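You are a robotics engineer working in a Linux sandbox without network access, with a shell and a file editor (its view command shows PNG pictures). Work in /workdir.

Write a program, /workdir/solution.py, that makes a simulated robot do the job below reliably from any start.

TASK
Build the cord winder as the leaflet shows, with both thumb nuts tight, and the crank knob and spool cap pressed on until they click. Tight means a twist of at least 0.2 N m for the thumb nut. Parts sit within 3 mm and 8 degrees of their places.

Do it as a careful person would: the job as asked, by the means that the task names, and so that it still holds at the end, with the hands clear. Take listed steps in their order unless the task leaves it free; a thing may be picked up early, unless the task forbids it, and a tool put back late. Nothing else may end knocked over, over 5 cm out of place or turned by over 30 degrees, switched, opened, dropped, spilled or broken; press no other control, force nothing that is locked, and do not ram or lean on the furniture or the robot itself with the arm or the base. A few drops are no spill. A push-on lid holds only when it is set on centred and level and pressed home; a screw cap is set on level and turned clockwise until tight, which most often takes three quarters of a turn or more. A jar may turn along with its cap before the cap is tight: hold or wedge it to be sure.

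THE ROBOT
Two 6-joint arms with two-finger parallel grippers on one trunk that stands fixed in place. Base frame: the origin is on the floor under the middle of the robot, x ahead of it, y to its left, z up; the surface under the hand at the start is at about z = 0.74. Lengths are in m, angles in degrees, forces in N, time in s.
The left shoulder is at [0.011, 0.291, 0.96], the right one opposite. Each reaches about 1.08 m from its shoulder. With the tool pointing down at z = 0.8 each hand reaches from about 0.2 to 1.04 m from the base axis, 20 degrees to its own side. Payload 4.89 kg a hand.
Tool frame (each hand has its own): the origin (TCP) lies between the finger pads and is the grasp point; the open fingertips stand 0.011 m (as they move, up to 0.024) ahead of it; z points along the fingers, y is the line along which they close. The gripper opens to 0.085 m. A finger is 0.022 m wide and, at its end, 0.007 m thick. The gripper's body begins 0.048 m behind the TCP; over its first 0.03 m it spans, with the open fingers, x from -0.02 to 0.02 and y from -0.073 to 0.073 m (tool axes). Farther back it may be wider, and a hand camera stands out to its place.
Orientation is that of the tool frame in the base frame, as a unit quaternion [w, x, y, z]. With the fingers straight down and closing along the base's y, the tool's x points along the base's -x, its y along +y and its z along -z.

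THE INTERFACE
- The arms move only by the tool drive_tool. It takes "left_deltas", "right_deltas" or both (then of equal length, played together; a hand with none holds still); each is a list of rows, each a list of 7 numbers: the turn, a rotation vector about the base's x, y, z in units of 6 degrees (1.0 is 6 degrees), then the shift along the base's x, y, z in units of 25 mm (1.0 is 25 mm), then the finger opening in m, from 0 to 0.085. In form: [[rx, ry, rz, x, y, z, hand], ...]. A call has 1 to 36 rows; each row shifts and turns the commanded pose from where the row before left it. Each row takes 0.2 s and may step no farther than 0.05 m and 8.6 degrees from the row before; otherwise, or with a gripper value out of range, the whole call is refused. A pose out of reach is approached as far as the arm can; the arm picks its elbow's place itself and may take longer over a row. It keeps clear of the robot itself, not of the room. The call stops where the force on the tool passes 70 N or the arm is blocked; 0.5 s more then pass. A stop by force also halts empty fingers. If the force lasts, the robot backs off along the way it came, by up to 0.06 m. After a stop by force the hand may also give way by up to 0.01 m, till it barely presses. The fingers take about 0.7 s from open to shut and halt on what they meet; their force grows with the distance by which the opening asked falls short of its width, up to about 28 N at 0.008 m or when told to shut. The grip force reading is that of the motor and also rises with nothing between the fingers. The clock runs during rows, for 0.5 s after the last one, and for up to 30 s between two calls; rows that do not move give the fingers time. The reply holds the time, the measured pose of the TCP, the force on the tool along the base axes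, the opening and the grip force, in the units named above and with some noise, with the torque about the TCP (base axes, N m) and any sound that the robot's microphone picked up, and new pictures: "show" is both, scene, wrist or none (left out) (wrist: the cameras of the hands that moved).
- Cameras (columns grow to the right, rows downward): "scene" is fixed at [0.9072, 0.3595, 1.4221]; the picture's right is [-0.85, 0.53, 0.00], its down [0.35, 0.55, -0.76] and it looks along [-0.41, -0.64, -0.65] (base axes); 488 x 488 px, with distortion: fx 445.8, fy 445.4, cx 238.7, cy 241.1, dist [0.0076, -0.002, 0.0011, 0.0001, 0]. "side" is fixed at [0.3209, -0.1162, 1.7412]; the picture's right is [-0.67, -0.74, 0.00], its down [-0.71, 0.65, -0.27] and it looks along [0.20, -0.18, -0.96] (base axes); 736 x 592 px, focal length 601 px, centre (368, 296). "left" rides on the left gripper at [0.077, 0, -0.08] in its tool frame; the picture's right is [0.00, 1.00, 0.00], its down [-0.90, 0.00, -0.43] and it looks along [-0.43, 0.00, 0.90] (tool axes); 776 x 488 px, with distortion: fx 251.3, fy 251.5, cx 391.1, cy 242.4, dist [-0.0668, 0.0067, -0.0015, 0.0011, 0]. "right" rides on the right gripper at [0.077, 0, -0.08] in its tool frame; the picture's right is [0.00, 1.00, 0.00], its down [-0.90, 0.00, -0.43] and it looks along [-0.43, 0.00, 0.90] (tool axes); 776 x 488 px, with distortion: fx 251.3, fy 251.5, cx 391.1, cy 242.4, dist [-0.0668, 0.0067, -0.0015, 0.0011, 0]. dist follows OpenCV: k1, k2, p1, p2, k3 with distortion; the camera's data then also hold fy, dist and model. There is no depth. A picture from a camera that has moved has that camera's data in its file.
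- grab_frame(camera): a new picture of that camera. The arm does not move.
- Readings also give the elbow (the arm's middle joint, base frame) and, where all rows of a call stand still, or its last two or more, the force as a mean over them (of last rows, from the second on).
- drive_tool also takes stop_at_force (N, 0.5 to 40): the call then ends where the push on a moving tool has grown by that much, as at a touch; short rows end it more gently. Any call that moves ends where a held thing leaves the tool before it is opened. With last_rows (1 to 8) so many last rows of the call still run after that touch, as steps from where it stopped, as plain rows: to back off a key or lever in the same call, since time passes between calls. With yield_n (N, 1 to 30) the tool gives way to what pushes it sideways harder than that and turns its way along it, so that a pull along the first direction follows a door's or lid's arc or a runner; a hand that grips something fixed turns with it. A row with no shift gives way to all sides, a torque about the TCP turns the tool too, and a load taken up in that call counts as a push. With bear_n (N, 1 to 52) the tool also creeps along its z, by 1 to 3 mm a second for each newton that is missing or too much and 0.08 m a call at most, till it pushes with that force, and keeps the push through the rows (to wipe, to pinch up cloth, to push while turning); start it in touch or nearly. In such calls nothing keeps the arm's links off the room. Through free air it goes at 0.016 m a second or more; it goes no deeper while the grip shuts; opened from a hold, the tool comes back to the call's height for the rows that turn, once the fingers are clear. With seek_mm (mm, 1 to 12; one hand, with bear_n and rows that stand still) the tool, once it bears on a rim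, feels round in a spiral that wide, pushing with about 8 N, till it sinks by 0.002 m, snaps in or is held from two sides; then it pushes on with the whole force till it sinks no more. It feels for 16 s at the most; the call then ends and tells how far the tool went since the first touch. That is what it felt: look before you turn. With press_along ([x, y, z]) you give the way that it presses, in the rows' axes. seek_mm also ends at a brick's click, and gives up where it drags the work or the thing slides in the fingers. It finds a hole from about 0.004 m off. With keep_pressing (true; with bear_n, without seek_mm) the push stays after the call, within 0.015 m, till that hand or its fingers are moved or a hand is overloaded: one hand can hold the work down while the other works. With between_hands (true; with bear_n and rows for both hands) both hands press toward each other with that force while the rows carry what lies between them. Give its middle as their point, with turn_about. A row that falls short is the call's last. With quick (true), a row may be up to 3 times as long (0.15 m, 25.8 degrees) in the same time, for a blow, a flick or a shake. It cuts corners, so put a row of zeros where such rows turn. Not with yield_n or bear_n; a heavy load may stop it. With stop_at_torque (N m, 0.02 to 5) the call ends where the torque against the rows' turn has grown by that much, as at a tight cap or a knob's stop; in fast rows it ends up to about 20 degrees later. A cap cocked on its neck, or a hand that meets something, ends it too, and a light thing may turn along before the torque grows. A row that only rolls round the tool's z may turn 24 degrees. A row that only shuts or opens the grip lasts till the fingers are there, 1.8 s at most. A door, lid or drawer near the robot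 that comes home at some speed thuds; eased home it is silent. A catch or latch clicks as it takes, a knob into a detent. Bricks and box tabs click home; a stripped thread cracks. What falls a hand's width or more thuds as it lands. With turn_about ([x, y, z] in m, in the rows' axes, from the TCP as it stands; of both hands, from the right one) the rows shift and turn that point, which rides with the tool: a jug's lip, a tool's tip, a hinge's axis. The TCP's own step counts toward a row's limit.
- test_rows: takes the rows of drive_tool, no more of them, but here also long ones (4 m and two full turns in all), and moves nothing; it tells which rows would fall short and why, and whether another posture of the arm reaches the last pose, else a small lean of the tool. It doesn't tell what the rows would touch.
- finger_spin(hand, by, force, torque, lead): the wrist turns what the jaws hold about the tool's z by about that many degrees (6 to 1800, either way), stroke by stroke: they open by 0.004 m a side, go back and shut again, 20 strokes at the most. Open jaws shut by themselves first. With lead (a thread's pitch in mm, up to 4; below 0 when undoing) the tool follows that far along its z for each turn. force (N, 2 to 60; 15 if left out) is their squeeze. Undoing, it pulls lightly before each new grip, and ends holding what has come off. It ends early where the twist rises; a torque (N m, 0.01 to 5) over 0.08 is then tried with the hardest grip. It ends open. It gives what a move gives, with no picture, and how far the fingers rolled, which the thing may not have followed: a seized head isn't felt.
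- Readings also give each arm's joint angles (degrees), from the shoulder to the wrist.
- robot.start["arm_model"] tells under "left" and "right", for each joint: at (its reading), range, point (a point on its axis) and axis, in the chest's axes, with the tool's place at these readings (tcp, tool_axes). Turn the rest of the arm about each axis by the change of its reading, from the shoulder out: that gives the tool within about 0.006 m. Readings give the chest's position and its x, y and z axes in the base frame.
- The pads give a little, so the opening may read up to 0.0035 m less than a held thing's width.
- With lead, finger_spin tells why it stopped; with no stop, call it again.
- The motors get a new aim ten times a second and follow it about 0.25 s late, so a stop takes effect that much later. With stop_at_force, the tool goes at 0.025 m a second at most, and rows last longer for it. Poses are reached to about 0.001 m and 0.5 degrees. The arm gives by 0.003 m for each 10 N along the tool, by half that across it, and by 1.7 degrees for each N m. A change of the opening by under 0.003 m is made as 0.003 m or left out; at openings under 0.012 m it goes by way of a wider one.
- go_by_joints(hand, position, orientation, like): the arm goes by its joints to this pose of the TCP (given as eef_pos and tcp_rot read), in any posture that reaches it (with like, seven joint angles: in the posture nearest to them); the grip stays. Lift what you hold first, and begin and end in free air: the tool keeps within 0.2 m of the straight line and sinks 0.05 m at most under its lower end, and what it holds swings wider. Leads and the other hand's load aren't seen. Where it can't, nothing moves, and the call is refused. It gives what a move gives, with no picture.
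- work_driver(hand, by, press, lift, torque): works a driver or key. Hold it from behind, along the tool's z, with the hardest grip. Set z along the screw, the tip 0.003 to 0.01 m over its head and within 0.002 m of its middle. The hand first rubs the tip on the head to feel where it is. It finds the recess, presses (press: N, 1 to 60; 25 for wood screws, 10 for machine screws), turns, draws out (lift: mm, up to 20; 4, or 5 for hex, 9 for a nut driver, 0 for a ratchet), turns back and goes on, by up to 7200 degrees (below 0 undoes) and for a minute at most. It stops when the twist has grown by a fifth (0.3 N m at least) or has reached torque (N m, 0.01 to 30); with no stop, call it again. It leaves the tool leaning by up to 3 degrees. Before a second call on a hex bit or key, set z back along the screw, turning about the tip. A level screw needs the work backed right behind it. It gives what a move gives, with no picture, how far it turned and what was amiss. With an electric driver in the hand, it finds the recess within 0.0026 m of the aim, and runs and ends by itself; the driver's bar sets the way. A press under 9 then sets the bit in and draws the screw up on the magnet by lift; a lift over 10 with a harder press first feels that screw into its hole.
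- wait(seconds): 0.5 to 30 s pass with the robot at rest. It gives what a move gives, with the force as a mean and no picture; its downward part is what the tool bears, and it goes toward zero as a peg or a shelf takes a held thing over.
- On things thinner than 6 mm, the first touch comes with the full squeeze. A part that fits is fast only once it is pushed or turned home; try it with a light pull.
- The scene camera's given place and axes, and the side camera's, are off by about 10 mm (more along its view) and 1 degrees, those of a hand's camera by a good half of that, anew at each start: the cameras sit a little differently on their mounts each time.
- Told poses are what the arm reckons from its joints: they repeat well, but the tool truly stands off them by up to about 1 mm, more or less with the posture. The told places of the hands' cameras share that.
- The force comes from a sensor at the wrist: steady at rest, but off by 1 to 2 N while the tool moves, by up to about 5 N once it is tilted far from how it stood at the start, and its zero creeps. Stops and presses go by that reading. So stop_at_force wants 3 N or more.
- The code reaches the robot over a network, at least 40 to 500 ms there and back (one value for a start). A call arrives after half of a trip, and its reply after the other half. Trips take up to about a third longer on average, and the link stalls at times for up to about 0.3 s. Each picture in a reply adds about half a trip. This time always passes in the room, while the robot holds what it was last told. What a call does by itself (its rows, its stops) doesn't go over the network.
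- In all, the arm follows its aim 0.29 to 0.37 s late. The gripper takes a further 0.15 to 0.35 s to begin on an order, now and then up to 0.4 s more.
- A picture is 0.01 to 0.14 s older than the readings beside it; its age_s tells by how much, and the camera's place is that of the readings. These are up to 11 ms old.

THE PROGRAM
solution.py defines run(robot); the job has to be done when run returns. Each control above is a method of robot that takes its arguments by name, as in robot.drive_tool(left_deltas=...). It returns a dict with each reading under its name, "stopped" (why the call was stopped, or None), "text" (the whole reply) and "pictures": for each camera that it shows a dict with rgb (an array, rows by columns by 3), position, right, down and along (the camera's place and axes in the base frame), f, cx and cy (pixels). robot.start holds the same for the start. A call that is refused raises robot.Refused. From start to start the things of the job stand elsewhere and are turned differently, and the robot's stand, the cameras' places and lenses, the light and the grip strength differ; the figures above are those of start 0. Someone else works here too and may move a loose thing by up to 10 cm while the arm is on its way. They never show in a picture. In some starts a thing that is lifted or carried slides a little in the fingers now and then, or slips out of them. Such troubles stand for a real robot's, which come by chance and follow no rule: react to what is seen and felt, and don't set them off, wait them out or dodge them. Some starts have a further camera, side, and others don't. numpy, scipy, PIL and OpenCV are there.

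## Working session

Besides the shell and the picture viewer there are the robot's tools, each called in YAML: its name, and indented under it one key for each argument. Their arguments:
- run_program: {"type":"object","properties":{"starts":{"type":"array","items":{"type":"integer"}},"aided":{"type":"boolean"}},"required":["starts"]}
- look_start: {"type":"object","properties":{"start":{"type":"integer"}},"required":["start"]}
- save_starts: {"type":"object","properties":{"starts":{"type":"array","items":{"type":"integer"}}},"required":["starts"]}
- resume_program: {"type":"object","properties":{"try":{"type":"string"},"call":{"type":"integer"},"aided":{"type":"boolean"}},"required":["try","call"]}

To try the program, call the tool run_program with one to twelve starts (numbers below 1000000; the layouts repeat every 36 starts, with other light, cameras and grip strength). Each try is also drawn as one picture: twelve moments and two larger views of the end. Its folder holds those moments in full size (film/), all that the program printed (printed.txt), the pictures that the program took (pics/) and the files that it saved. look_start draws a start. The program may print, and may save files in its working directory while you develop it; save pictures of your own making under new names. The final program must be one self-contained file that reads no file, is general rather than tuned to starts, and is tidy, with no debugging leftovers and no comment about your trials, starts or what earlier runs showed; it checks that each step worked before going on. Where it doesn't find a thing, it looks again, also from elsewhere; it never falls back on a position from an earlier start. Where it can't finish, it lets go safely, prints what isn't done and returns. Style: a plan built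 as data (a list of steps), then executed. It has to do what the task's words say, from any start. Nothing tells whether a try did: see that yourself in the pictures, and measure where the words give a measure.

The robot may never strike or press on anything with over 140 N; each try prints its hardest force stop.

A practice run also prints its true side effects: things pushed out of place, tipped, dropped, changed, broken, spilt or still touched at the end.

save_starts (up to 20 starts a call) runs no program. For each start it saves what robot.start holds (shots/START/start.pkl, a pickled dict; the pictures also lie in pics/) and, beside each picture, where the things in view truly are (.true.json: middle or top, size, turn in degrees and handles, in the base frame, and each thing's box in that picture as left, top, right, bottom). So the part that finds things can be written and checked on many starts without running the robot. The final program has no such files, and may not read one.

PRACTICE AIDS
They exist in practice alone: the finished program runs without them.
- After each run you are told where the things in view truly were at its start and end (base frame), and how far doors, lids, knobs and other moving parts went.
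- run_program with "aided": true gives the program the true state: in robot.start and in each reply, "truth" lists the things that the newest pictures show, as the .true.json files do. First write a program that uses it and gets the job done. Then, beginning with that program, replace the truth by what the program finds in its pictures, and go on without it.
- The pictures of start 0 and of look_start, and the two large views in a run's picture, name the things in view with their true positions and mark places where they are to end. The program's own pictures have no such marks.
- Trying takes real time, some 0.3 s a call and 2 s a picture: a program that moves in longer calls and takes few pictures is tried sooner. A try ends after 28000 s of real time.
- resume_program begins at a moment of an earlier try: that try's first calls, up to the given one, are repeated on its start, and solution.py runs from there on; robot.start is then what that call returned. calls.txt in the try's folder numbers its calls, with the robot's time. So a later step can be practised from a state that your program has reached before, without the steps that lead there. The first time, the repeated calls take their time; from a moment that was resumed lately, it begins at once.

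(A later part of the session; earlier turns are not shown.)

View /tmp/a.png

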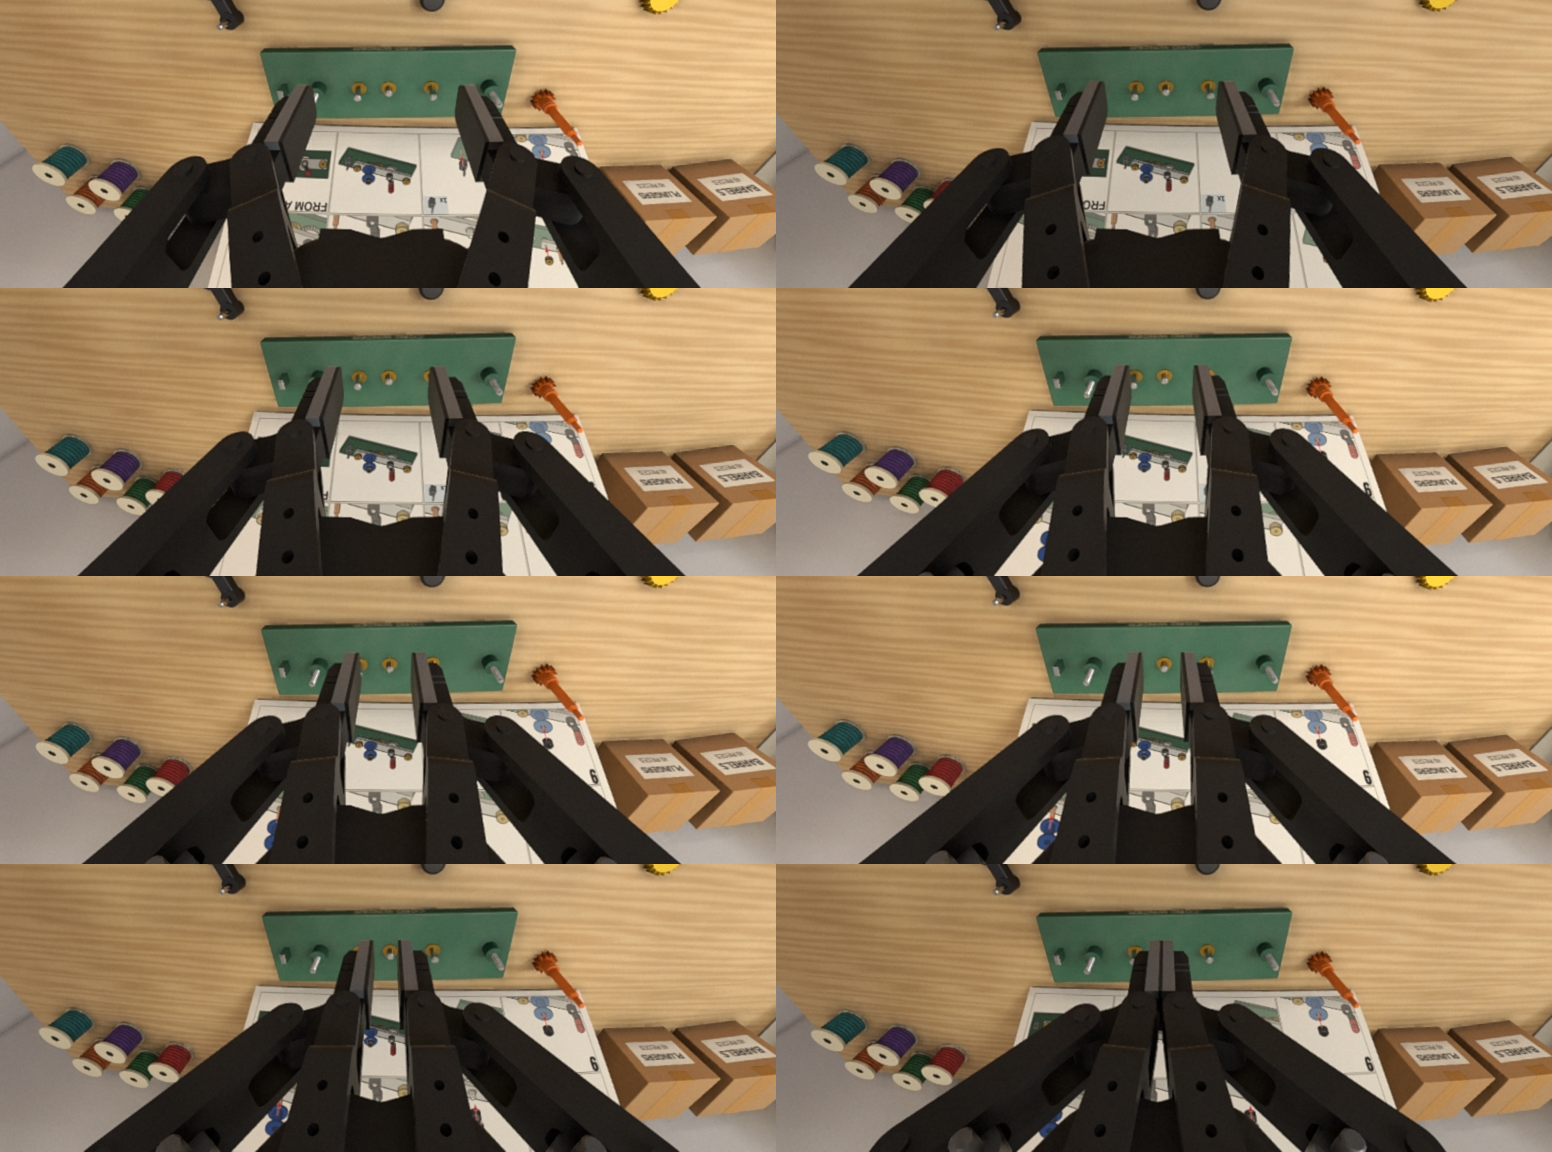

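View /tmp/b.png

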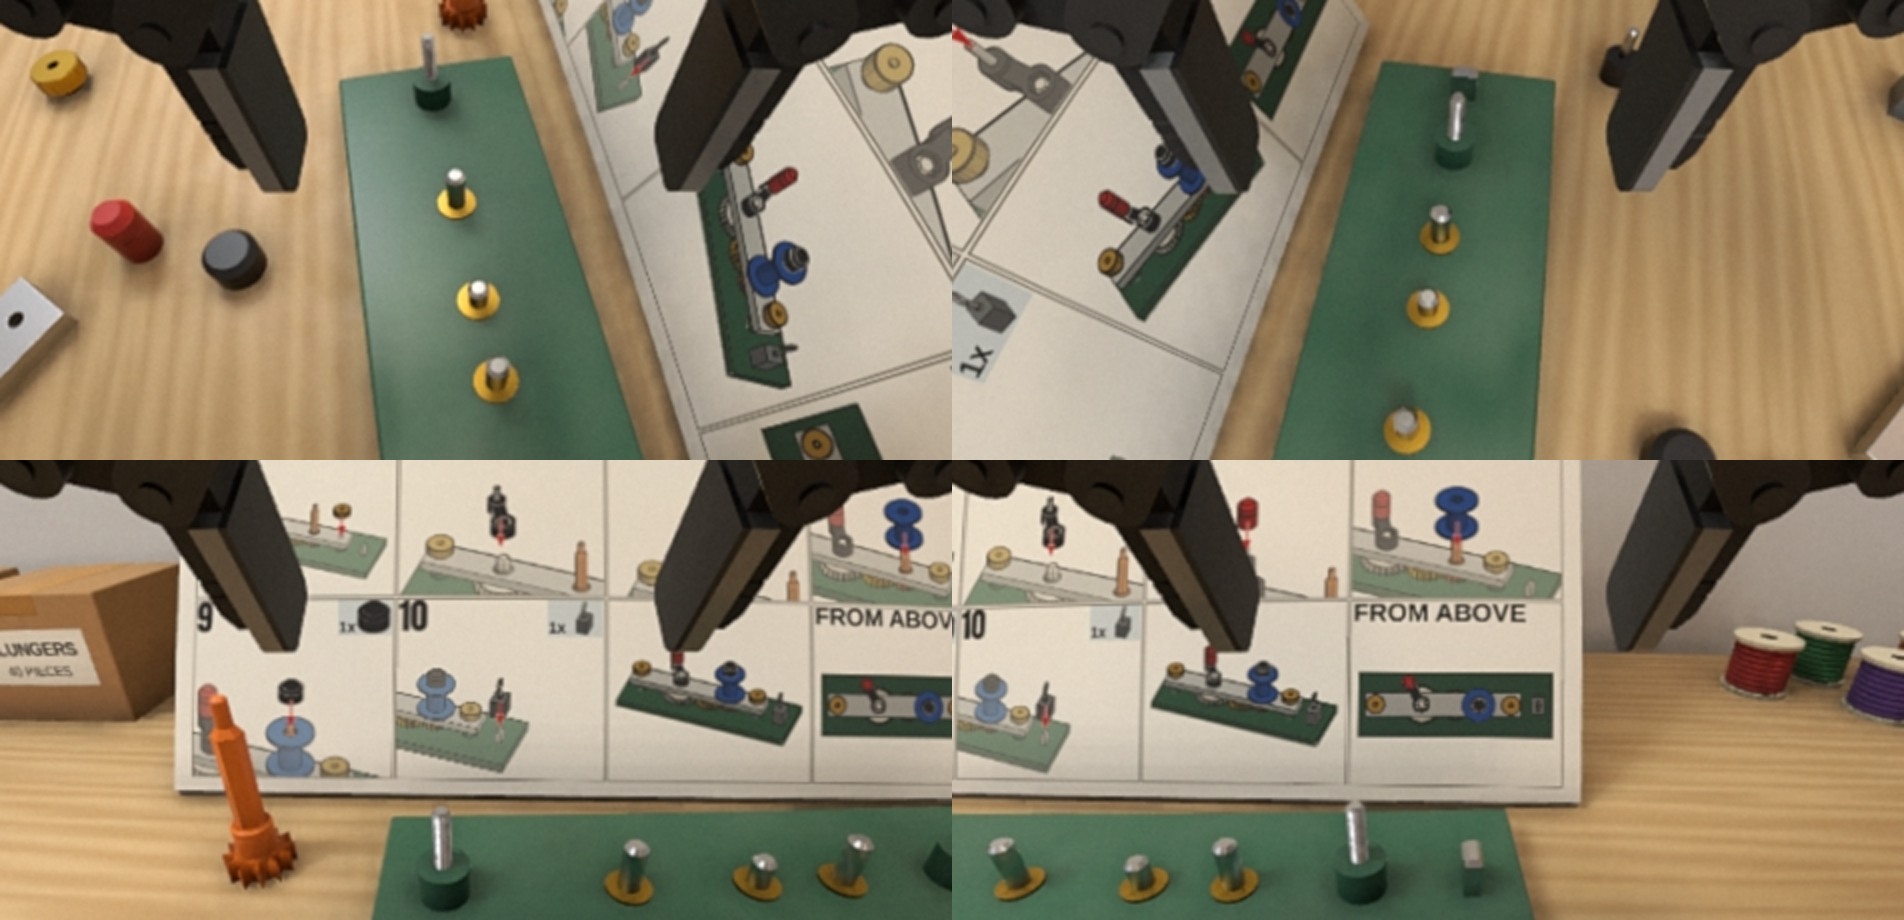

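```bash
cd /workdir; mkdir -p src; cat > src/a_geometry.py <<'E'
import cv2
import numpy as np
from scipy.spatial.transform import Rotation

MM = 0.001
UP = np.array([0.0, 0.0, 1.0])


# ---------------------------------------------------------------- poses

def pose(place=(0, 0, 0), yaw=0.0, axes=None):
    """A 4x4 pose from a place and either a turn about z (degrees) or a matrix of axes."""
    out = np.eye(4)
    out[:3, :3] = Rotation.from_euler("z", yaw, degrees=True).as_matrix() if axes is None else axes
    out[:3, 3] = place
    return out


def inverse(frame):
    return pose(-frame[:3, :3].T @ frame[:3, 3], axes=frame[:3, :3].T)


def apply(frame, points):
    return np.asarray(points, float) @ frame[:3, :3].T + frame[:3, 3]


def nudged(frame, step):
    """The pose shifted by step[:3] and turned about its own origin by the rotation vector step[3:]."""
    return pose(frame[:3, 3] + step[:3], axes=cv2.Rodrigues(np.asarray(step[3:], float))[0] @ frame[:3, :3])


def yaw_of(frame):
    return float(np.degrees(np.arctan2(frame[1, 0], frame[0, 0])))


def lean_of(frame):
    return float(np.degrees(np.arccos(np.clip(frame[2, 2], -1, 1))))


def wrap(angle, period=360.0):
    return (angle + period / 2) % period - period / 2


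def heading(degrees):
    return np.array([np.cos(np.radians(degrees)), np.sin(np.radians(degrees)), 0.0])


def unit(vectors):
    return vectors / np.maximum(np.linalg.norm(vectors, axis=-1, keepdims=True), 1e-12)


# ---------------------------------------------------------------- shapes (drawn in mm)

def ring(radius, z, x=0.0, y=0.0, sides=36, phase=0.0):
    angles = np.radians(phase) + np.arange(sides) * 2 * np.pi / sides
    return np.c_[x + radius * np.cos(angles), y + radius * np.sin(angles), np.full(sides, float(z))]


def lathe(profile, x=0.0, y=0.0, sides=36):
    """A convex turned solid, as its rings, from (radius, height) pairs."""
    return np.array([ring(radius, z, x, y, sides) for radius, z in profile])


def block(profile, x=0.0, y=0.0):
    """A convex solid of rectangular section from (length, width, height) triples."""
    corners = np.array([[1, -1], [1, 1], [-1, 1], [-1, -1]]) / 2
    return np.array([np.c_[corners * [length, width] + [x, y], np.full(4, float(z))]
                     for length, width, z in profile])


def teeth(count, root, tip, thick, height):
    """The pointed teeth of a gear, the first along x."""
    outline = np.array([[root - 0.5, -thick / 2], [tip, -0.25], [tip, 0.25], [root - 0.5, thick / 2]])
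    tooth = np.array([np.c_[outline, np.full(4, float(z))] for z in (0, height)])
    return [apply(pose(yaw=360 * k / count), tooth) for k in range(count)]


class Shape:
    """Convex solids and the rims of holes in them, with points sampled along all their edges."""

    def __init__(self, solids, holes=(), spacing=1.5):
        self.solids = [np.asarray(solid) * MM for solid in solids]
        self.holes = [np.asarray(hole) * MM for hole in holes]
        edges, planes = [], []
        for rings in self.solids:
            after = np.roll(rings, -1, axis=1)
            walls = unit(np.cross(after[:-1] - rings[:-1], rings[1:] - rings[:-1]))
            axis = unit(np.cross(rings[0, 1] - rings[0, 0], rings[0, 2] - rings[0, 1]))
            lid = np.tile(axis, (1, rings.shape[1], 1))
            faces = np.concatenate([-lid, walls, lid])
            edges.append((rings, after, faces[:-1], faces[1:], False))
            edges.append((rings[:-1], rings[1:], walls, np.roll(walls, 1, axis=1), rings.shape[1] > 8))
            normals = np.vstack([walls.reshape(-1, 3), -axis, axis])
            anchors = np.vstack([rings[:-1].reshape(-1, 3), rings[0, 0], rings[-1, 0]])
            planes.append(np.c_[normals, (normals * anchors).sum(1)])
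        for rim in self.holes:
            facing = np.tile(unit(np.cross(rim[1] - rim[0], rim[2] - rim[1])), (len(rim), 1))
            edges.append((rim, np.roll(rim, -1, axis=0), facing, -facing, False))
        start, end, first, second = (np.vstack([edge[k].reshape(-1, 3) for edge in edges]) for k in range(4))
        smooth = np.concatenate([np.full(edge[0].size // 3, edge[4]) for edge in edges])
        length = np.linalg.norm(end - start, axis=1)
        counts = np.maximum(1, np.round(length / (spacing * MM))).astype(int)
        owner = np.repeat(np.arange(len(counts)), counts)
        share = np.concatenate([(np.arange(count) + 0.5) / count for count in counts])
        self.points = start[owner] + share[:, None] * (end - start)[owner]
        self.tangents = unit(end - start)[owner]
        self.stretch = (length / counts)[owner]
        self.first, self.second, self.smooth = first[owner], second[owner], smooth[owner]
        self.on_rim = owner >= len(counts) - sum(len(rim) for rim in self.holes)
        self.planes = np.vstack(planes).astype(np.float32)
        self.groups = np.cumsum([0] + [len(group) for group in planes[:-1]])
        self.corners = np.vstack([solid.reshape(-1, 3) for solid in self.solids])
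        self.middle = (self.corners.min(0) + self.corners.max(0)) / 2
        self.radius = np.linalg.norm(self.corners - self.middle, axis=1).max()

    def hides(self, points, eye, grown=-0.15 * MM):
        """Which points the solids hide from the eye; both are given in the shape's frame."""
        normals, offsets = self.planes[:, :3], self.planes[:, 3] + grown
        room = offsets - points.astype(np.float32) @ normals.T
        slope = (eye - points).astype(np.float32) @ normals.T
        reach = room / np.where(np.abs(slope) < 1e-9, 1e-9, slope)
        enters = np.maximum.reduceat(np.where(slope <= -1e-9, reach, 0), self.groups, axis=1)
        leaves = np.minimum.reduceat(np.where(slope > -1e-9, reach, 1), self.groups, axis=1)
        return (np.maximum(enters, 0) < np.minimum(leaves, 1)).any(1)

    def seen_from(self, eye, creases=True):
        """The indices of the edge points that show from the eye: outline, rims and, if asked, creases."""
        first = ((eye - self.points) * self.first).sum(1) > 0
        second = ((eye - self.points) * self.second).sum(1) > 0
        shown = np.where(self.on_rim, first, (first ^ second) | (creases & first & ~self.smooth))
        index = np.flatnonzero(shown)
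        return index[~self.hides(self.points[index], eye)]
E
cat > dev/lib.py <<'E'
import sys,glob,pickle,os,json,time
for _f in sorted(glob.glob('/workdir/src/*.py')):
    exec(compile(open(_f).read(),_f,'exec'))
E
cat > dev/measure.py <<'E'
exec(open('/workdir/dev/lib.py').read())
from scipy.optimize import least_squares
log=pickle.load(open('/workdir/runs/004_start0/log.pkl','rb'))
class V:
    def __init__(s,r,h='right'):
        p=r['pictures'][h]; s.rgb=p['rgb']; s.img=cv2.GaussianBlur(p['rgb'].astype(np.float32),(0,0),0.5); s.p=p
        u,_,vt=np.linalg.svd(np.c_[p['right'],p['down'],p['along']])
        s.T=pose(p['position'],axes=u@vt); s.w=r[h+'_width']
    def cam(s,d): return s.T@nudged(np.eye(4),d)
    def proj(s,P,d):
        c=apply(inverse(s.cam(d)),P); x=c[:,0]/c[:,2]; y=c[:,1]/c[:,2]; r2=x*x+y*y; k1,k2,p1,p2,k3=s.p['dist']
        g=1+r2*(k1+r2*(k2+r2*k3))
        return np.c_[s.p['cx']+s.p['f']*(x*g+2*p1*x*y+p2*(r2+2*x*x)),s.p['cy']+s.p['fy']*(y*g+p1*(r2+2*y*y)+2*p2*x*y)]
def match(v,sh,T,d,reach,creases=True):
    idx=sh.seen_from(apply(inverse(T),v.cam(d)[:3,3]),creases)
    P=apply(T,sh.points[idx]); uv=v.proj(P,d); t=unit(v.proj(P+1e-4*sh.tangents[idx]@T[:3,:3].T,d)-uv); n=t[:,::-1]*[1,-1]
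    ok=(uv[:,0]>8)&(uv[:,0]<768)&(uv[:,1]>8)&(uv[:,1]<400)&~((uv[:,1]>285)&(abs(uv[:,0]-388)>80))
    idx,uv,n,t=idx[ok],uv[ok],n[ok],t[ok]
    s=np.arange(-reach-1,reach+1.01,0.25)
    prof=0
    for a in (-.7,0,.7):
        m=(uv[:,None]+a*t[:,None]+s[None,:,None]*n[:,None]).astype(np.float32)
        prof=prof+cv2.remap(v.img,m[...,0],m[...,1],cv2.INTER_CUBIC)/3
    g=np.linalg.norm(prof[:,4:]-prof[:,:-4],axis=2); s=s[2:-2]
    pk=(g[:,1:-1]>=g[:,:-2])&(g[:,1:-1]>=g[:,2:])
    sc=pk*g[:,1:-1]*np.exp(-.5*(s[1:-1]/reach)**2); k=sc.argmax(1)+1; i=np.arange(len(k))
    a,b,c=g[i,k-1],g[i,k],g[i,k+1]; off=s[k]+.25*np.clip(.5*(a-c)/np.minimum(a-2*b+c,-1e-6),-1,1)
    w=b*b/(b*b+15**2)*(sc.max(1)>0)
    return idx,n,(uv*n).sum(1)+off,w
def fit(build,par,free,views,d,reaches,freed=False,sig={},creases=True):
    par=dict(par); d=np.array(d,float)
    for reach in reaches:
        def mk(p): return Shape(*build(p),spacing=1e3 if 0 else 1.5)
        base=build(par); sh=mk(par); T=lambda p:pose([p['X']*MM,p['Y']*MM,.74],p['YAW'])
        M=[match(v,sh,T(par),d,reach,creases) for v in views]
        def res(p,d):
            s2=mk(p)
            if len(s2.points)!=len(sh.points): return None
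            return np.concatenate([(v.proj(apply(T(p),s2.points[m[0]]),d)*m[1]).sum(1)-m[2] for v,m in zip(views,M)])
        r=res(par,d); w0=np.concatenate([m[3] for m in M]); J=[]
        for k in free:
            for e in (1e-4,-1e-4):
                q=res({**par,k:par[k]+e},d)
                if q is not None: J.append((q-r)/e); break
            else: J.append(r*0)
        if freed:
            for k in range(6):
                e=np.zeros(6); e[k]=1e-6; J.append((res(par,d+e)-r)/1e-3)
        J=np.array(J).T; x=np.zeros(J.shape[1])
        for it in range(8):
            w=w0/(1+((r+J@x)/(0.35*reach))**2)**2
            x=-np.linalg.solve(J.T@(J*w[:,None])+np.eye(len(x))*0.3,J.T@(w*r))
        for k,dx in zip(free,x): par[k]+=dx
        if freed: d=d+x[-6:]*1e-3
    print('rms',np.sqrt((w*(r+J@x)**2).sum()/w.sum()).round(3),'inl',(w.sum()/w0.sum()).round(2),{k:round(float(par[k]),2) for k in free},(d*1000).round(2))
    return par,d
def overlay(build,par,views,d,out=None,S=5,size=620):
    sh=Shape(*build(par),spacing=1.0); T=pose([par['X']*MM,par['Y']*MM,.74],par['YAW']); ims=[]
    for v in views:
        idx=sh.seen_from(apply(inverse(T),v.cam(d)[:3,3])); uv=v.proj(apply(T,sh.points[idx]),d)
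        c=(uv.min(0)+uv.max(0))/2; S=size/(np.ptp(uv,axis=0).max()+16); A=np.array([[-S,0,size/2+S*c[0]],[0,-S,size/2+S*c[1]]])
        im=cv2.warpAffine(v.rgb[:,:,::-1],A,(size,size),flags=cv2.INTER_CUBIC); im=(255*(im/255.)**.7).astype(np.uint8)
        for q in uv@A[:,:2].T+A[:,2]: cv2.circle(im,(int(q[0]*8),int(q[1]*8)),8,(255,0,255),-1,cv2.LINE_AA,3)
        ims.append(im)
    im=np.hstack(ims)
    if out: cv2.imwrite(out,im)
    return im
views=lambda tag:[V(r) for t,r in log if t==tag]
def b_base(p):
    s=[block([(p['L'],p['W'],p['z0']),(p['L'],p['W'],p['z1'])])]
    for k,h in (('uL','hL'),('uI','hI'),('uS','hS')):
        s+=[lathe([(p['rw'],p['z1']),(p['rw'],p['zw'])],p[k]),lathe([(p['rp'],p['zw']),(p['rp'],p[h]-p['ch']),(p['rt'],p[h])],p[k],sides=24)]
    for k in ('uA','uB'):
        s+=[lathe([(p['rpost'],p['z1']),(p['rpost'],p['hpost'])],p[k]),lathe([(p['rs'],p['hpost']),(p['rs'],p['hs']-1.5),(p['rs']-1.2,p['hs'])],p[k],sides=24)]
    s+=[block([(p['tl'],p['tw'],p['z1']),(p['tl'],p['tw'],p['th']-1.5),(p['tl']-2,p['tw']-2,p['th'])],p['uT'])]
    return s,[]
if __name__=='__main__':
    p=dict(X=784,Y=-299,YAW=-89,L=270,W=90,z0=0.5,z1=12,rw=8,zw=13,rp=3.6,rt=2,ch=2,uL=-46,uI=0,uS=32,hL=30,hI=23,hS=30,uA=-112,uB=78,rpost=8,hpost=26,rs=3,hs=49,tl=5,tw=10,th=28,uT=116)
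    vs=views('base')
    plate=lambda p:(b_base(p)[0][:1],[])
    p,d=fit(plate,p,['X','Y','YAW'],vs,np.zeros(6),[16,12,8,6,4,3],True,creases=False)
    p,d=fit(plate,p,['X','Y','YAW','z0','z1'],vs,d,[4,3,2,2,1.5],True)
    p,d=fit(b_base,p,['uL','uI','uS','uA','uB','uT'],vs,d,[6,4,3,2])
    p,d=fit(b_base,p,list(p),vs,d,[3,3,2,2,1.5,1.5,1.5],True)
    pickle.dump((p,d),open('/workdir/dev/base.pkl','wb'))
    a=overlay(b_base,p,[vs[0],vs[7]],d,size=1500); cv2.imwrite('/tmp/a.png',np.vstack([a[450:1050,:1500],a[550:950,1500:]]))
E
time python3 dev/measure.py
```

```text
rms 0.351 inl 0.75 {'X': 784.87, 'Y': -299.52, 'YAW': -89.21} [ 2.93 -1.36 -3.37 -0.59  2.73  3.86]
rms 0.242 inl 0.58 {'X': 784.92, 'Y': -299.37, 'YAW': -89.04, 'z0': 2.89, 'z1': 13.16} [ 2.41 -0.18 -4.33  1.09  5.62  1.38]
rms 0.35 inl 0.52 {'uL': -47.52, 'uI': -0.48, 'uS': 31.79, 'uA': -111.18, 'uB': 77.38, 'uT': 115.54} [ 2.41 -0.18 -4.33  1.09  5.62  1.38]
rms 0.25 inl 0.57 {'X': 784.86, 'Y': -299.39, 'YAW': -89.08, 'L': 268.59, 'W': 89.16, 'z0': 3.04, 'z1': 13.65, 'rw': 8.6, 'zw': 13.0, 'rp': 3.82, 'rt': 3.97, 'ch': 0.31, 'uL': -47.01, 'uI': -0.33, 'uS': 32.26, 'hL': 32.51, 'hI': 25.05, 'hS': 32.62, 'uA': -110.75, 'uB': 77.07, 'rpost': 8.77, 'hpost': 26.99, 'rs': 2.99, 'hs': 49.25, 'tl': 5.92, 'tw': 11.9, 'th': 30.01, 'uT': 114.76} [ 2.35 -0.19 -3.42  1.19  5.6   2.11]
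real	0m5.123s
user	0m6.952s
sys	0m0.627s
```

View /tmp/a.png

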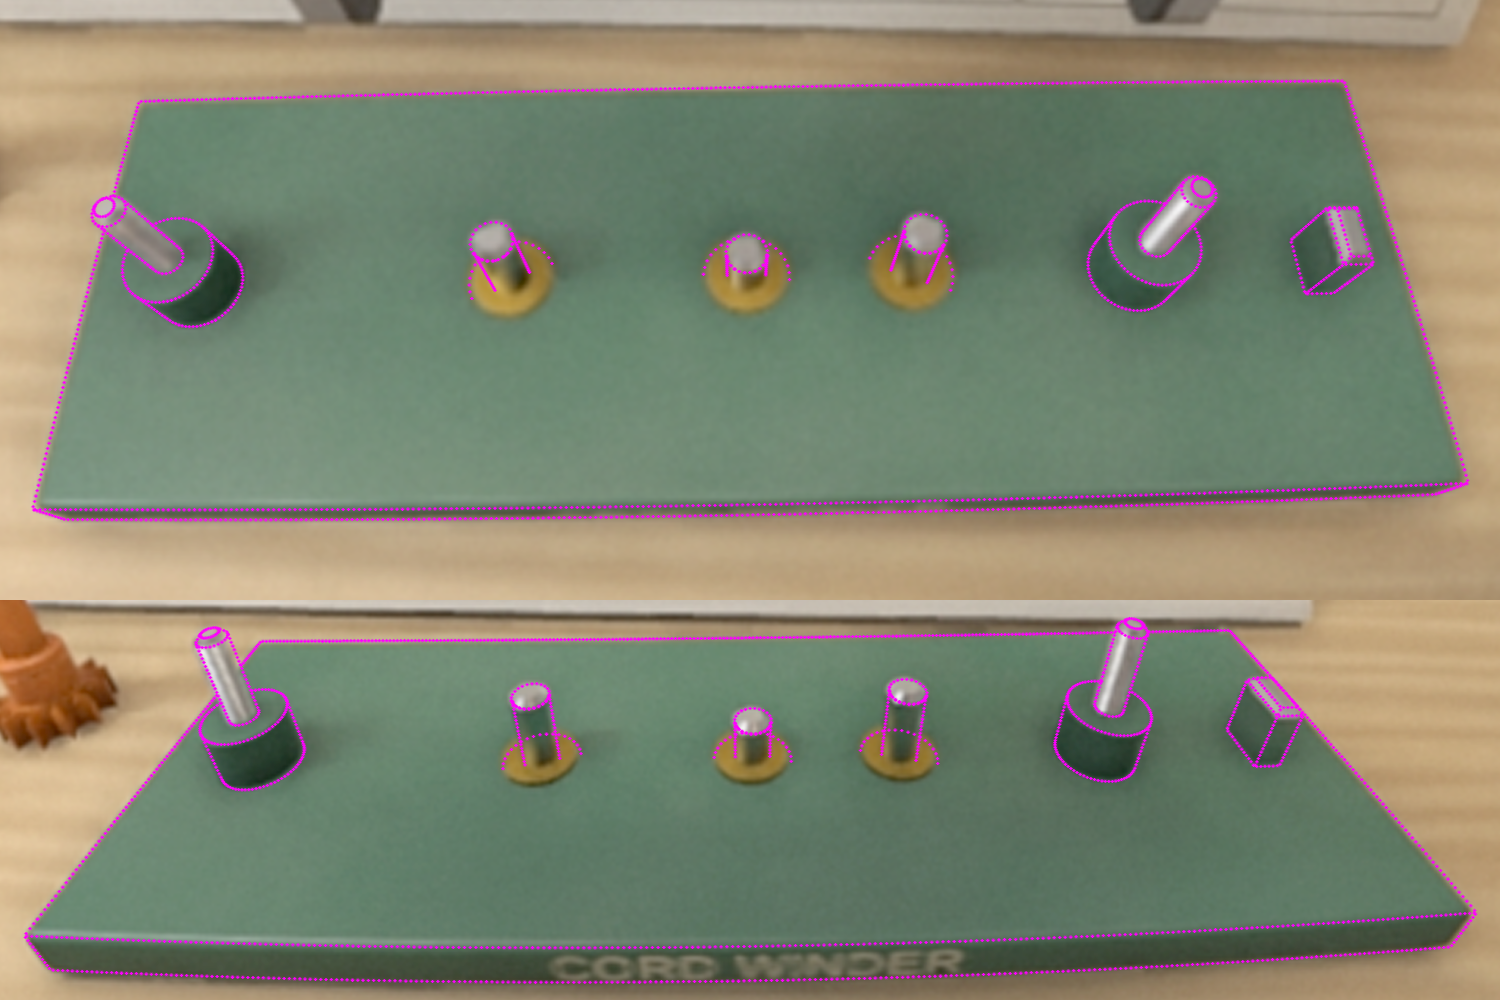

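```bash
cd /workdir; cat > dev/measure2.py <<'E'
src=open('/workdir/dev/measure.py').read().split("if __name__")[0]; exec(src)
p,d=pickle.load(open('/workdir/dev/base.pkl','rb'))
vs=views('base')
p.update(z0=2,z1=14,zw=15,rw=8,rp=4,rt=2,ch=2,hL=33,hS=33,hI=26,L=269.5,W=89.5,uL=-47,uI=-0.3,uS=32.3)
p,d=fit(b_base,p,[k for k in p if k not in('z1','zw','rt','ch')],vs,d,[2,2,1.5,1.5,1.5],True)
p,d=fit(b_base,p,[k for k in p if k not in ('ch',)],vs,d,[1.5,1.5,1.5],True)
pickle.dump((p,d),open('/workdir/dev/base2.pkl','wb'))
for v in vs: fit(b_base,p,['X','Y','YAW'],[v],d,[2,1.5])
def hexa(af,z,x=0,ph=0): return ring(af/2/np.cos(np.pi/6),z,x,0,6,ph)
B={}
B['large']=(lambda p:(teeth(26,p['root'],p['tip'],p['th'],p['h'])+[lathe([(p['root'],0),(p['root'],p['h'])],sides=52),lathe([(p['rh'],p['h']),(p['rh'],p['zh'])]),
   np.array([hexa(p['af'],p['zh'],ph=p['ph']),hexa(p['af'],p['top']-p['c'],ph=p['ph']),hexa(p['af2'],p['top'],ph=p['ph'])])],[]),dict(X=496.5,Y=-23,YAW=-17,root=23.5,tip=28,th=3,h=10,rh=8,zh=22,af=12,af2=9,c=2.5,top=36,ph=0))
B['idler']=(lambda p:(teeth(20,p['root'],p['tip'],p['th'],p['h'])+[lathe([(p['root'],0),(p['root'],p['h'])],sides=40)],[ring(p['rb'],p['h'],sides=24)]),dict(X=676.5,Y=-16,YAW=-44,root=17.5,tip=22,th=3,h=10,rb=4.5))
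B['spindle']=(lambda p:(teeth(12,p['root'],p['tip'],p['th'],p['h'])+[lathe([(p['root'],0),(p['root'],p['h'])]),lathe([(p['rh'],p['h']),(p['rh'],p['zh'])]),
   np.array([hexa(p['af'],p['zh'],ph=p['ph']),hexa(p['af'],p['z2']-2.5,ph=p['ph']),hexa(p['af2'],p['z2'],ph=p['ph'])]),lathe([(p['rt'],p['z2']),(p['rt'],p['top']-1.5),(p['rt']-1,p['top'])],sides=24)],[]),dict(X=810.5,Y=-112,YAW=169,root=9.5,tip=14,th=3,h=10,rh=7,zh=22,af=9,af2=7,z2=64,rt=3,top=75.5,ph=0))
B['bridge']=(lambda p:([block([(p['L'],p['W'],0),(p['L'],p['W'],p['h'])])],[ring(p['r'+k],p['h'],p['u'+k]) for k in 'ALSB']),dict(X=530.5,Y=-341,YAW=47,L=216,W=32,h=10,uA=-94,uB=94,uL=-30,uS=49,rA=3.5,rB=3.5,rL=9,rS=8))
B['crank']=(lambda p:([lathe([(p['r1'],0),(p['r1'],p['h1'])]),lathe([(p['r2'],0),(p['r2'],p['h2'])],p['a']),block([(p['a']-16,p['w'],p['za']),(p['a']-16,p['w'],p['ha'])],p['a']/2+2),lathe([(p['rp'],p['h2']),(p['rp'],p['top']-1.5),(p['rp']-1.2,p['top'])],p['a'],sides=24)],[hexa(p['af'],p['h1'],ph=p['ph'])]),dict(X=678,Y=-469,YAW=19,r1=12,h1=13,r2=9,h2=14,a=36,w=13,za=1,ha=11,rp=3,top=30,af=13,ph=0))
B['spool']=(lambda p:([lathe([(p['r'],0),(p['r'],p['t'])],sides=48),lathe([(p['rc'],p['t']),(p['rc'],p['h']-p['t'])]),lathe([(p['r'],p['h']-p['t']),(p['r'],p['h'])],sides=48)],[hexa(p['af'],p['h'],ph=p['ph'])]),dict(X=543.5,Y=-602,YAW=-107,r=23,t=3,rc=10,h=40,af=11,ph=0))
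B['guide']=(lambda p:([block([(p['a'],p['b'],0),(p['a'],p['b'],p['h'])]),lathe([(p['rs'],p['h']),(p['rs'],p['z2'])],sides=12)],[]),dict(X=541.5,Y=-473,YAW=-20,a=18,b=24,h=22,rs=2,z2=37))
B['nut']=(lambda p:([lathe([(p['r'],p['z0']),(p['r'],p['h']-p['c']),(p['r2'],p['h'])])],[ring(p['rb'],p['h'],sides=24)]),dict(X=583.5,Y=-121,YAW=0,r=13,z0=0,h=15,c=1,r2=12,rb=3))
kn=lambda p:([lathe([(p['r'],0),(p['r'],p['h']-p['c']),(p['r2'],p['h'])])],[])
B['knob']=(kn,dict(X=640.5,Y=-239,YAW=0,r=9.5,h=28,c=4,r2=6))
B['cap']=(kn,dict(X=685.5,Y=-258,YAW=0,r=12,h=15,c=3,r2=9))
ims=[]
for n,(b,q) in B.items():
    vv=views('knob' if n=='cap' else n); print(n)
    q,_=fit(b,q,['X','Y']+(['YAW'] if n not in('nut','knob','cap','spool') else []),vv,d,[4,3,2])
    q,_=fit(b,q,[k for k in q if k!='YAW' or n not in('nut','knob','cap','spool')],vv,d,[4,3,3,2,2,1.5,1.5])
    ims.append(overlay(b,q,vv,d,size=350))
cv2.imwrite('/tmp/a.png',np.vstack([np.hstack(ims[i:i+2]) for i in range(0,10,2)]))
E
time python3 dev/measure2.py
```

```text
rms 0.266 inl 0.53 {'X': 784.85, 'Y': -299.42, 'YAW': -89.08, 'L': 268.19, 'W': 89.06, 'z0': 3.14, 'rw': 7.8, 'rp': 3.82, 'uL': -47.04, 'uI': -0.34, 'uS': 32.31, 'hL': 34.48, 'hI': 27.0, 'hS': 34.58, 'uA': -110.65, 'uB': 76.98, 'rpost': 8.78, 'hpost': 27.15, 'rs': 2.99, 'hs': 49.38, 'tl': 5.96, 'tw': 11.89, 'th': 30.15, 'uT': 114.68} [ 2.48 -0.01 -3.37  1.73  4.99  1.99]
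rms 0.248 inl 0.57 {'X': 784.89, 'Y': -299.38, 'YAW': -89.1, 'L': 268.56, 'W': 89.14, 'z0': 2.98, 'z1': 13.64, 'rw': 7.97, 'zw': 15.76, 'rp': 3.88, 'rt': 2.59, 'uL': -46.92, 'uI': -0.3, 'uS': 32.28, 'hL': 34.24, 'hI': 26.72, 'hS': 34.37, 'uA': -110.76, 'uB': 77.08, 'rpost': 8.78, 'hpost': 26.95, 'rs': 2.98, 'hs': 49.2, 'tl': 5.93, 'tw': 11.9, 'th': 29.97, 'uT': 114.77} [ 2.38 -0.16 -3.37  1.38  5.46  2.32]
rms 0.248 inl 0.58 {'X': 784.9, 'Y': -299.39, 'YAW': -89.09} [ 2.38 -0.16 -3.37  1.38  5.46  2.32]
rms 0.202 inl 0.68 {'X': 784.91, 'Y': -299.4, 'YAW': -89.12} [ 2.38 -0.16 -3.37  1.38  5.46  2.32]
rms 0.23 inl 0.62 {'X': 784.76, 'Y': -299.42, 'YAW': -89.12} [ 2.38 -0.16 -3.37  1.38  5.46  2.32]
rms 0.211 inl 0.61 {'X': 784.97, 'Y': -299.43, 'YAW': -89.15} [ 2.38 -0.16 -3.37  1.38  5.46  2.32]
rms 0.231 inl 0.6 {'X': 784.79, 'Y': -299.65, 'YAW': -89.18} [ 2.38 -0.16 -3.37  1.38  5.46  2.32]
rms 0.216 inl 0.66 {'X': 785.15, 'Y': -299.35, 'YAW': -89.18} [ 2.38 -0.16 -3.37  1.38  5.46  2.32]
rms 0.235 inl 0.62 {'X': 784.92, 'Y': -299.32, 'YAW': -89.06} [ 2.38 -0.16 -3.37  1.38  5.46  2.32]
rms 0.257 inl 0.57 {'X': 784.86, 'Y': -298.97, 'YAW': -89.09} [ 2.38 -0.16 -3.37  1.38  5.46  2.32]
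rms 0.265 inl 0.55 {'X': 784.87, 'Y': -299.46, 'YAW': -89.05} [ 2.38 -0.16 -3.37  1.38  5.46  2.32]
large
rms 0.407 inl 0.45 {'X': 496.19, 'Y': -22.75, 'YAW': -17.48} [ 2.38 -0.16 -3.37  1.38  5.46  2.32]
rms 0.259 inl 0.54 {'X': 496.07, 'Y': -22.78, 'YAW': -17.42, 'root': 23.67, 'tip': 27.78, 'th': 1.82, 'h': 10.34, 'rh': 8.8, 'zh': 22.67, 'af': 12.0, 'af2': 8.13, 'c': 3.17, 'top': 36.74, 'ph': -0.63} [ 2.38 -0.16 -3.37  1.38  5.46  2.32]
idler
rms 0.408 inl 0.46 {'X': 677.17, 'Y': -15.62, 'YAW': -43.83} [ 2.38 -0.16 -3.37  1.38  5.46  2.32]
rms 0.252 inl 0.55 {'X': 677.14, 'Y': -15.68, 'YAW': -43.77, 'root': 17.67, 'tip': 21.81, 'th': 1.48, 'h': 10.04, 'rb': 4.19} [ 2.38 -0.16 -3.37  1.38  5.46  2.32]
spindle
rms 0.422 inl 0.43 {'X': 810.52, 'Y': -112.21, 'YAW': 169.29} [ 2.38 -0.16 -3.37  1.38  5.46  2.32]
rms 0.25 inl 0.56 {'X': 810.54, 'Y': -112.22, 'YAW': 169.93, 'root': 9.58, 'tip': 13.74, 'th': -0.19, 'h': 9.98, 'rh': 7.97, 'zh': 22.52, 'af': 9.98, 'af2': 5.9, 'z2': 64.33, 'rt': 2.96, 'top': 75.59, 'ph': -0.73} [ 2.38 -0.16 -3.37  1.38  5.46  2.32]
bridge
rms 0.371 inl 0.51 {'X': 530.56, 'Y': -340.68, 'YAW': 47.22} [ 2.38 -0.16 -3.37  1.38  5.46  2.32]
rms 0.226 inl 0.61 {'X': 530.48, 'Y': -340.69, 'YAW': 47.2, 'L': 215.89, 'W': 31.64, 'h': 10.07, 'uA': -94.06, 'uB': 94.01, 'uL': -30.06, 'uS': 49.07, 'rA': 3.61, 'rB': 3.36, 'rL': 9.73, 'rS': 8.68} [ 2.38 -0.16 -3.37  1.38  5.46  2.32]
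crank
rms 0.444 inl 0.36 {'X': 675.38, 'Y': -470.26, 'YAW': 17.89} [ 2.38 -0.16 -3.37  1.38  5.46  2.32]
rms 0.239 inl 0.61 {'X': 674.22, 'Y': -470.86, 'YAW': 18.92, 'r1': 11.93, 'h1': 14.26, 'r2': 8.87, 'h2': 14.2, 'a': 35.95, 'w': 13.87, 'za': 1.36, 'ha': 11.48, 'rp': 2.95, 'top': 30.36, 'af': 14.48, 'ph': 0.09} [ 2.38 -0.16 -3.37  1.38  5.46  2.32]
spool
rms 0.362 inl 0.53 {'X': 543.31, 'Y': -601.89} [ 2.38 -0.16 -3.37  1.38  5.46  2.32]
rms 0.212 inl 0.67 {'X': 543.13, 'Y': -601.86, 'r': 22.86, 't': 3.24, 'rc': 10.85, 'h': 40.44, 'af': 12.31, 'ph': -0.84} [ 2.38 -0.16 -3.37  1.38  5.46  2.32]
guide
rms 0.342 inl 0.55 {'X': 541.95, 'Y': -473.18, 'YAW': -19.9} [ 2.38 -0.16 -3.37  1.38  5.46  2.32]
rms 0.235 inl 0.61 {'X': 541.84, 'Y': -473.2, 'YAW': -19.95, 'a': 18.03, 'b': 23.93, 'h': 22.81, 'rs': 1.67, 'z2': 36.63} [ 2.38 -0.16 -3.37  1.38  5.46  2.32]
nut
rms 0.444 inl 0.39 {'X': 583.82, 'Y': -120.96} [ 2.38 -0.16 -3.37  1.38  5.46  2.32]
rms 0.213 inl 0.64 {'X': 583.41, 'Y': -121.12, 'r': 12.26, 'z0': -0.9, 'h': 15.27, 'c': 0.17, 'r2': 12.4, 'rb': 3.08} [ 2.38 -0.16 -3.37  1.38  5.46  2.32]
knob
rms 0.358 inl 0.54 {'X': 640.65, 'Y': -238.85} [ 2.38 -0.16 -3.37  1.38  5.46  2.32]
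rms 0.25 inl 0.58 {'X': 640.58, 'Y': -238.79, 'r': 9.28, 'h': 28.29, 'c': 4.08, 'r2': 6.07} [ 2.38 -0.16 -3.37  1.38  5.46  2.32]
cap
rms 0.348 inl 0.57 {'X': 686.15, 'Y': -257.9} [ 2.38 -0.16 -3.37  1.38  5.46  2.32]
rms 0.226 inl 0.63 {'X': 686.06, 'Y': -257.89, 'r': 11.83, 'h': 15.2, 'c': 3.33, 'r2': 9.15} [ 2.38 -0.16 -3.37  1.38  5.46  2.32]
real	0m8.178s
user	0m11.691s
sys	0m0.346s
```

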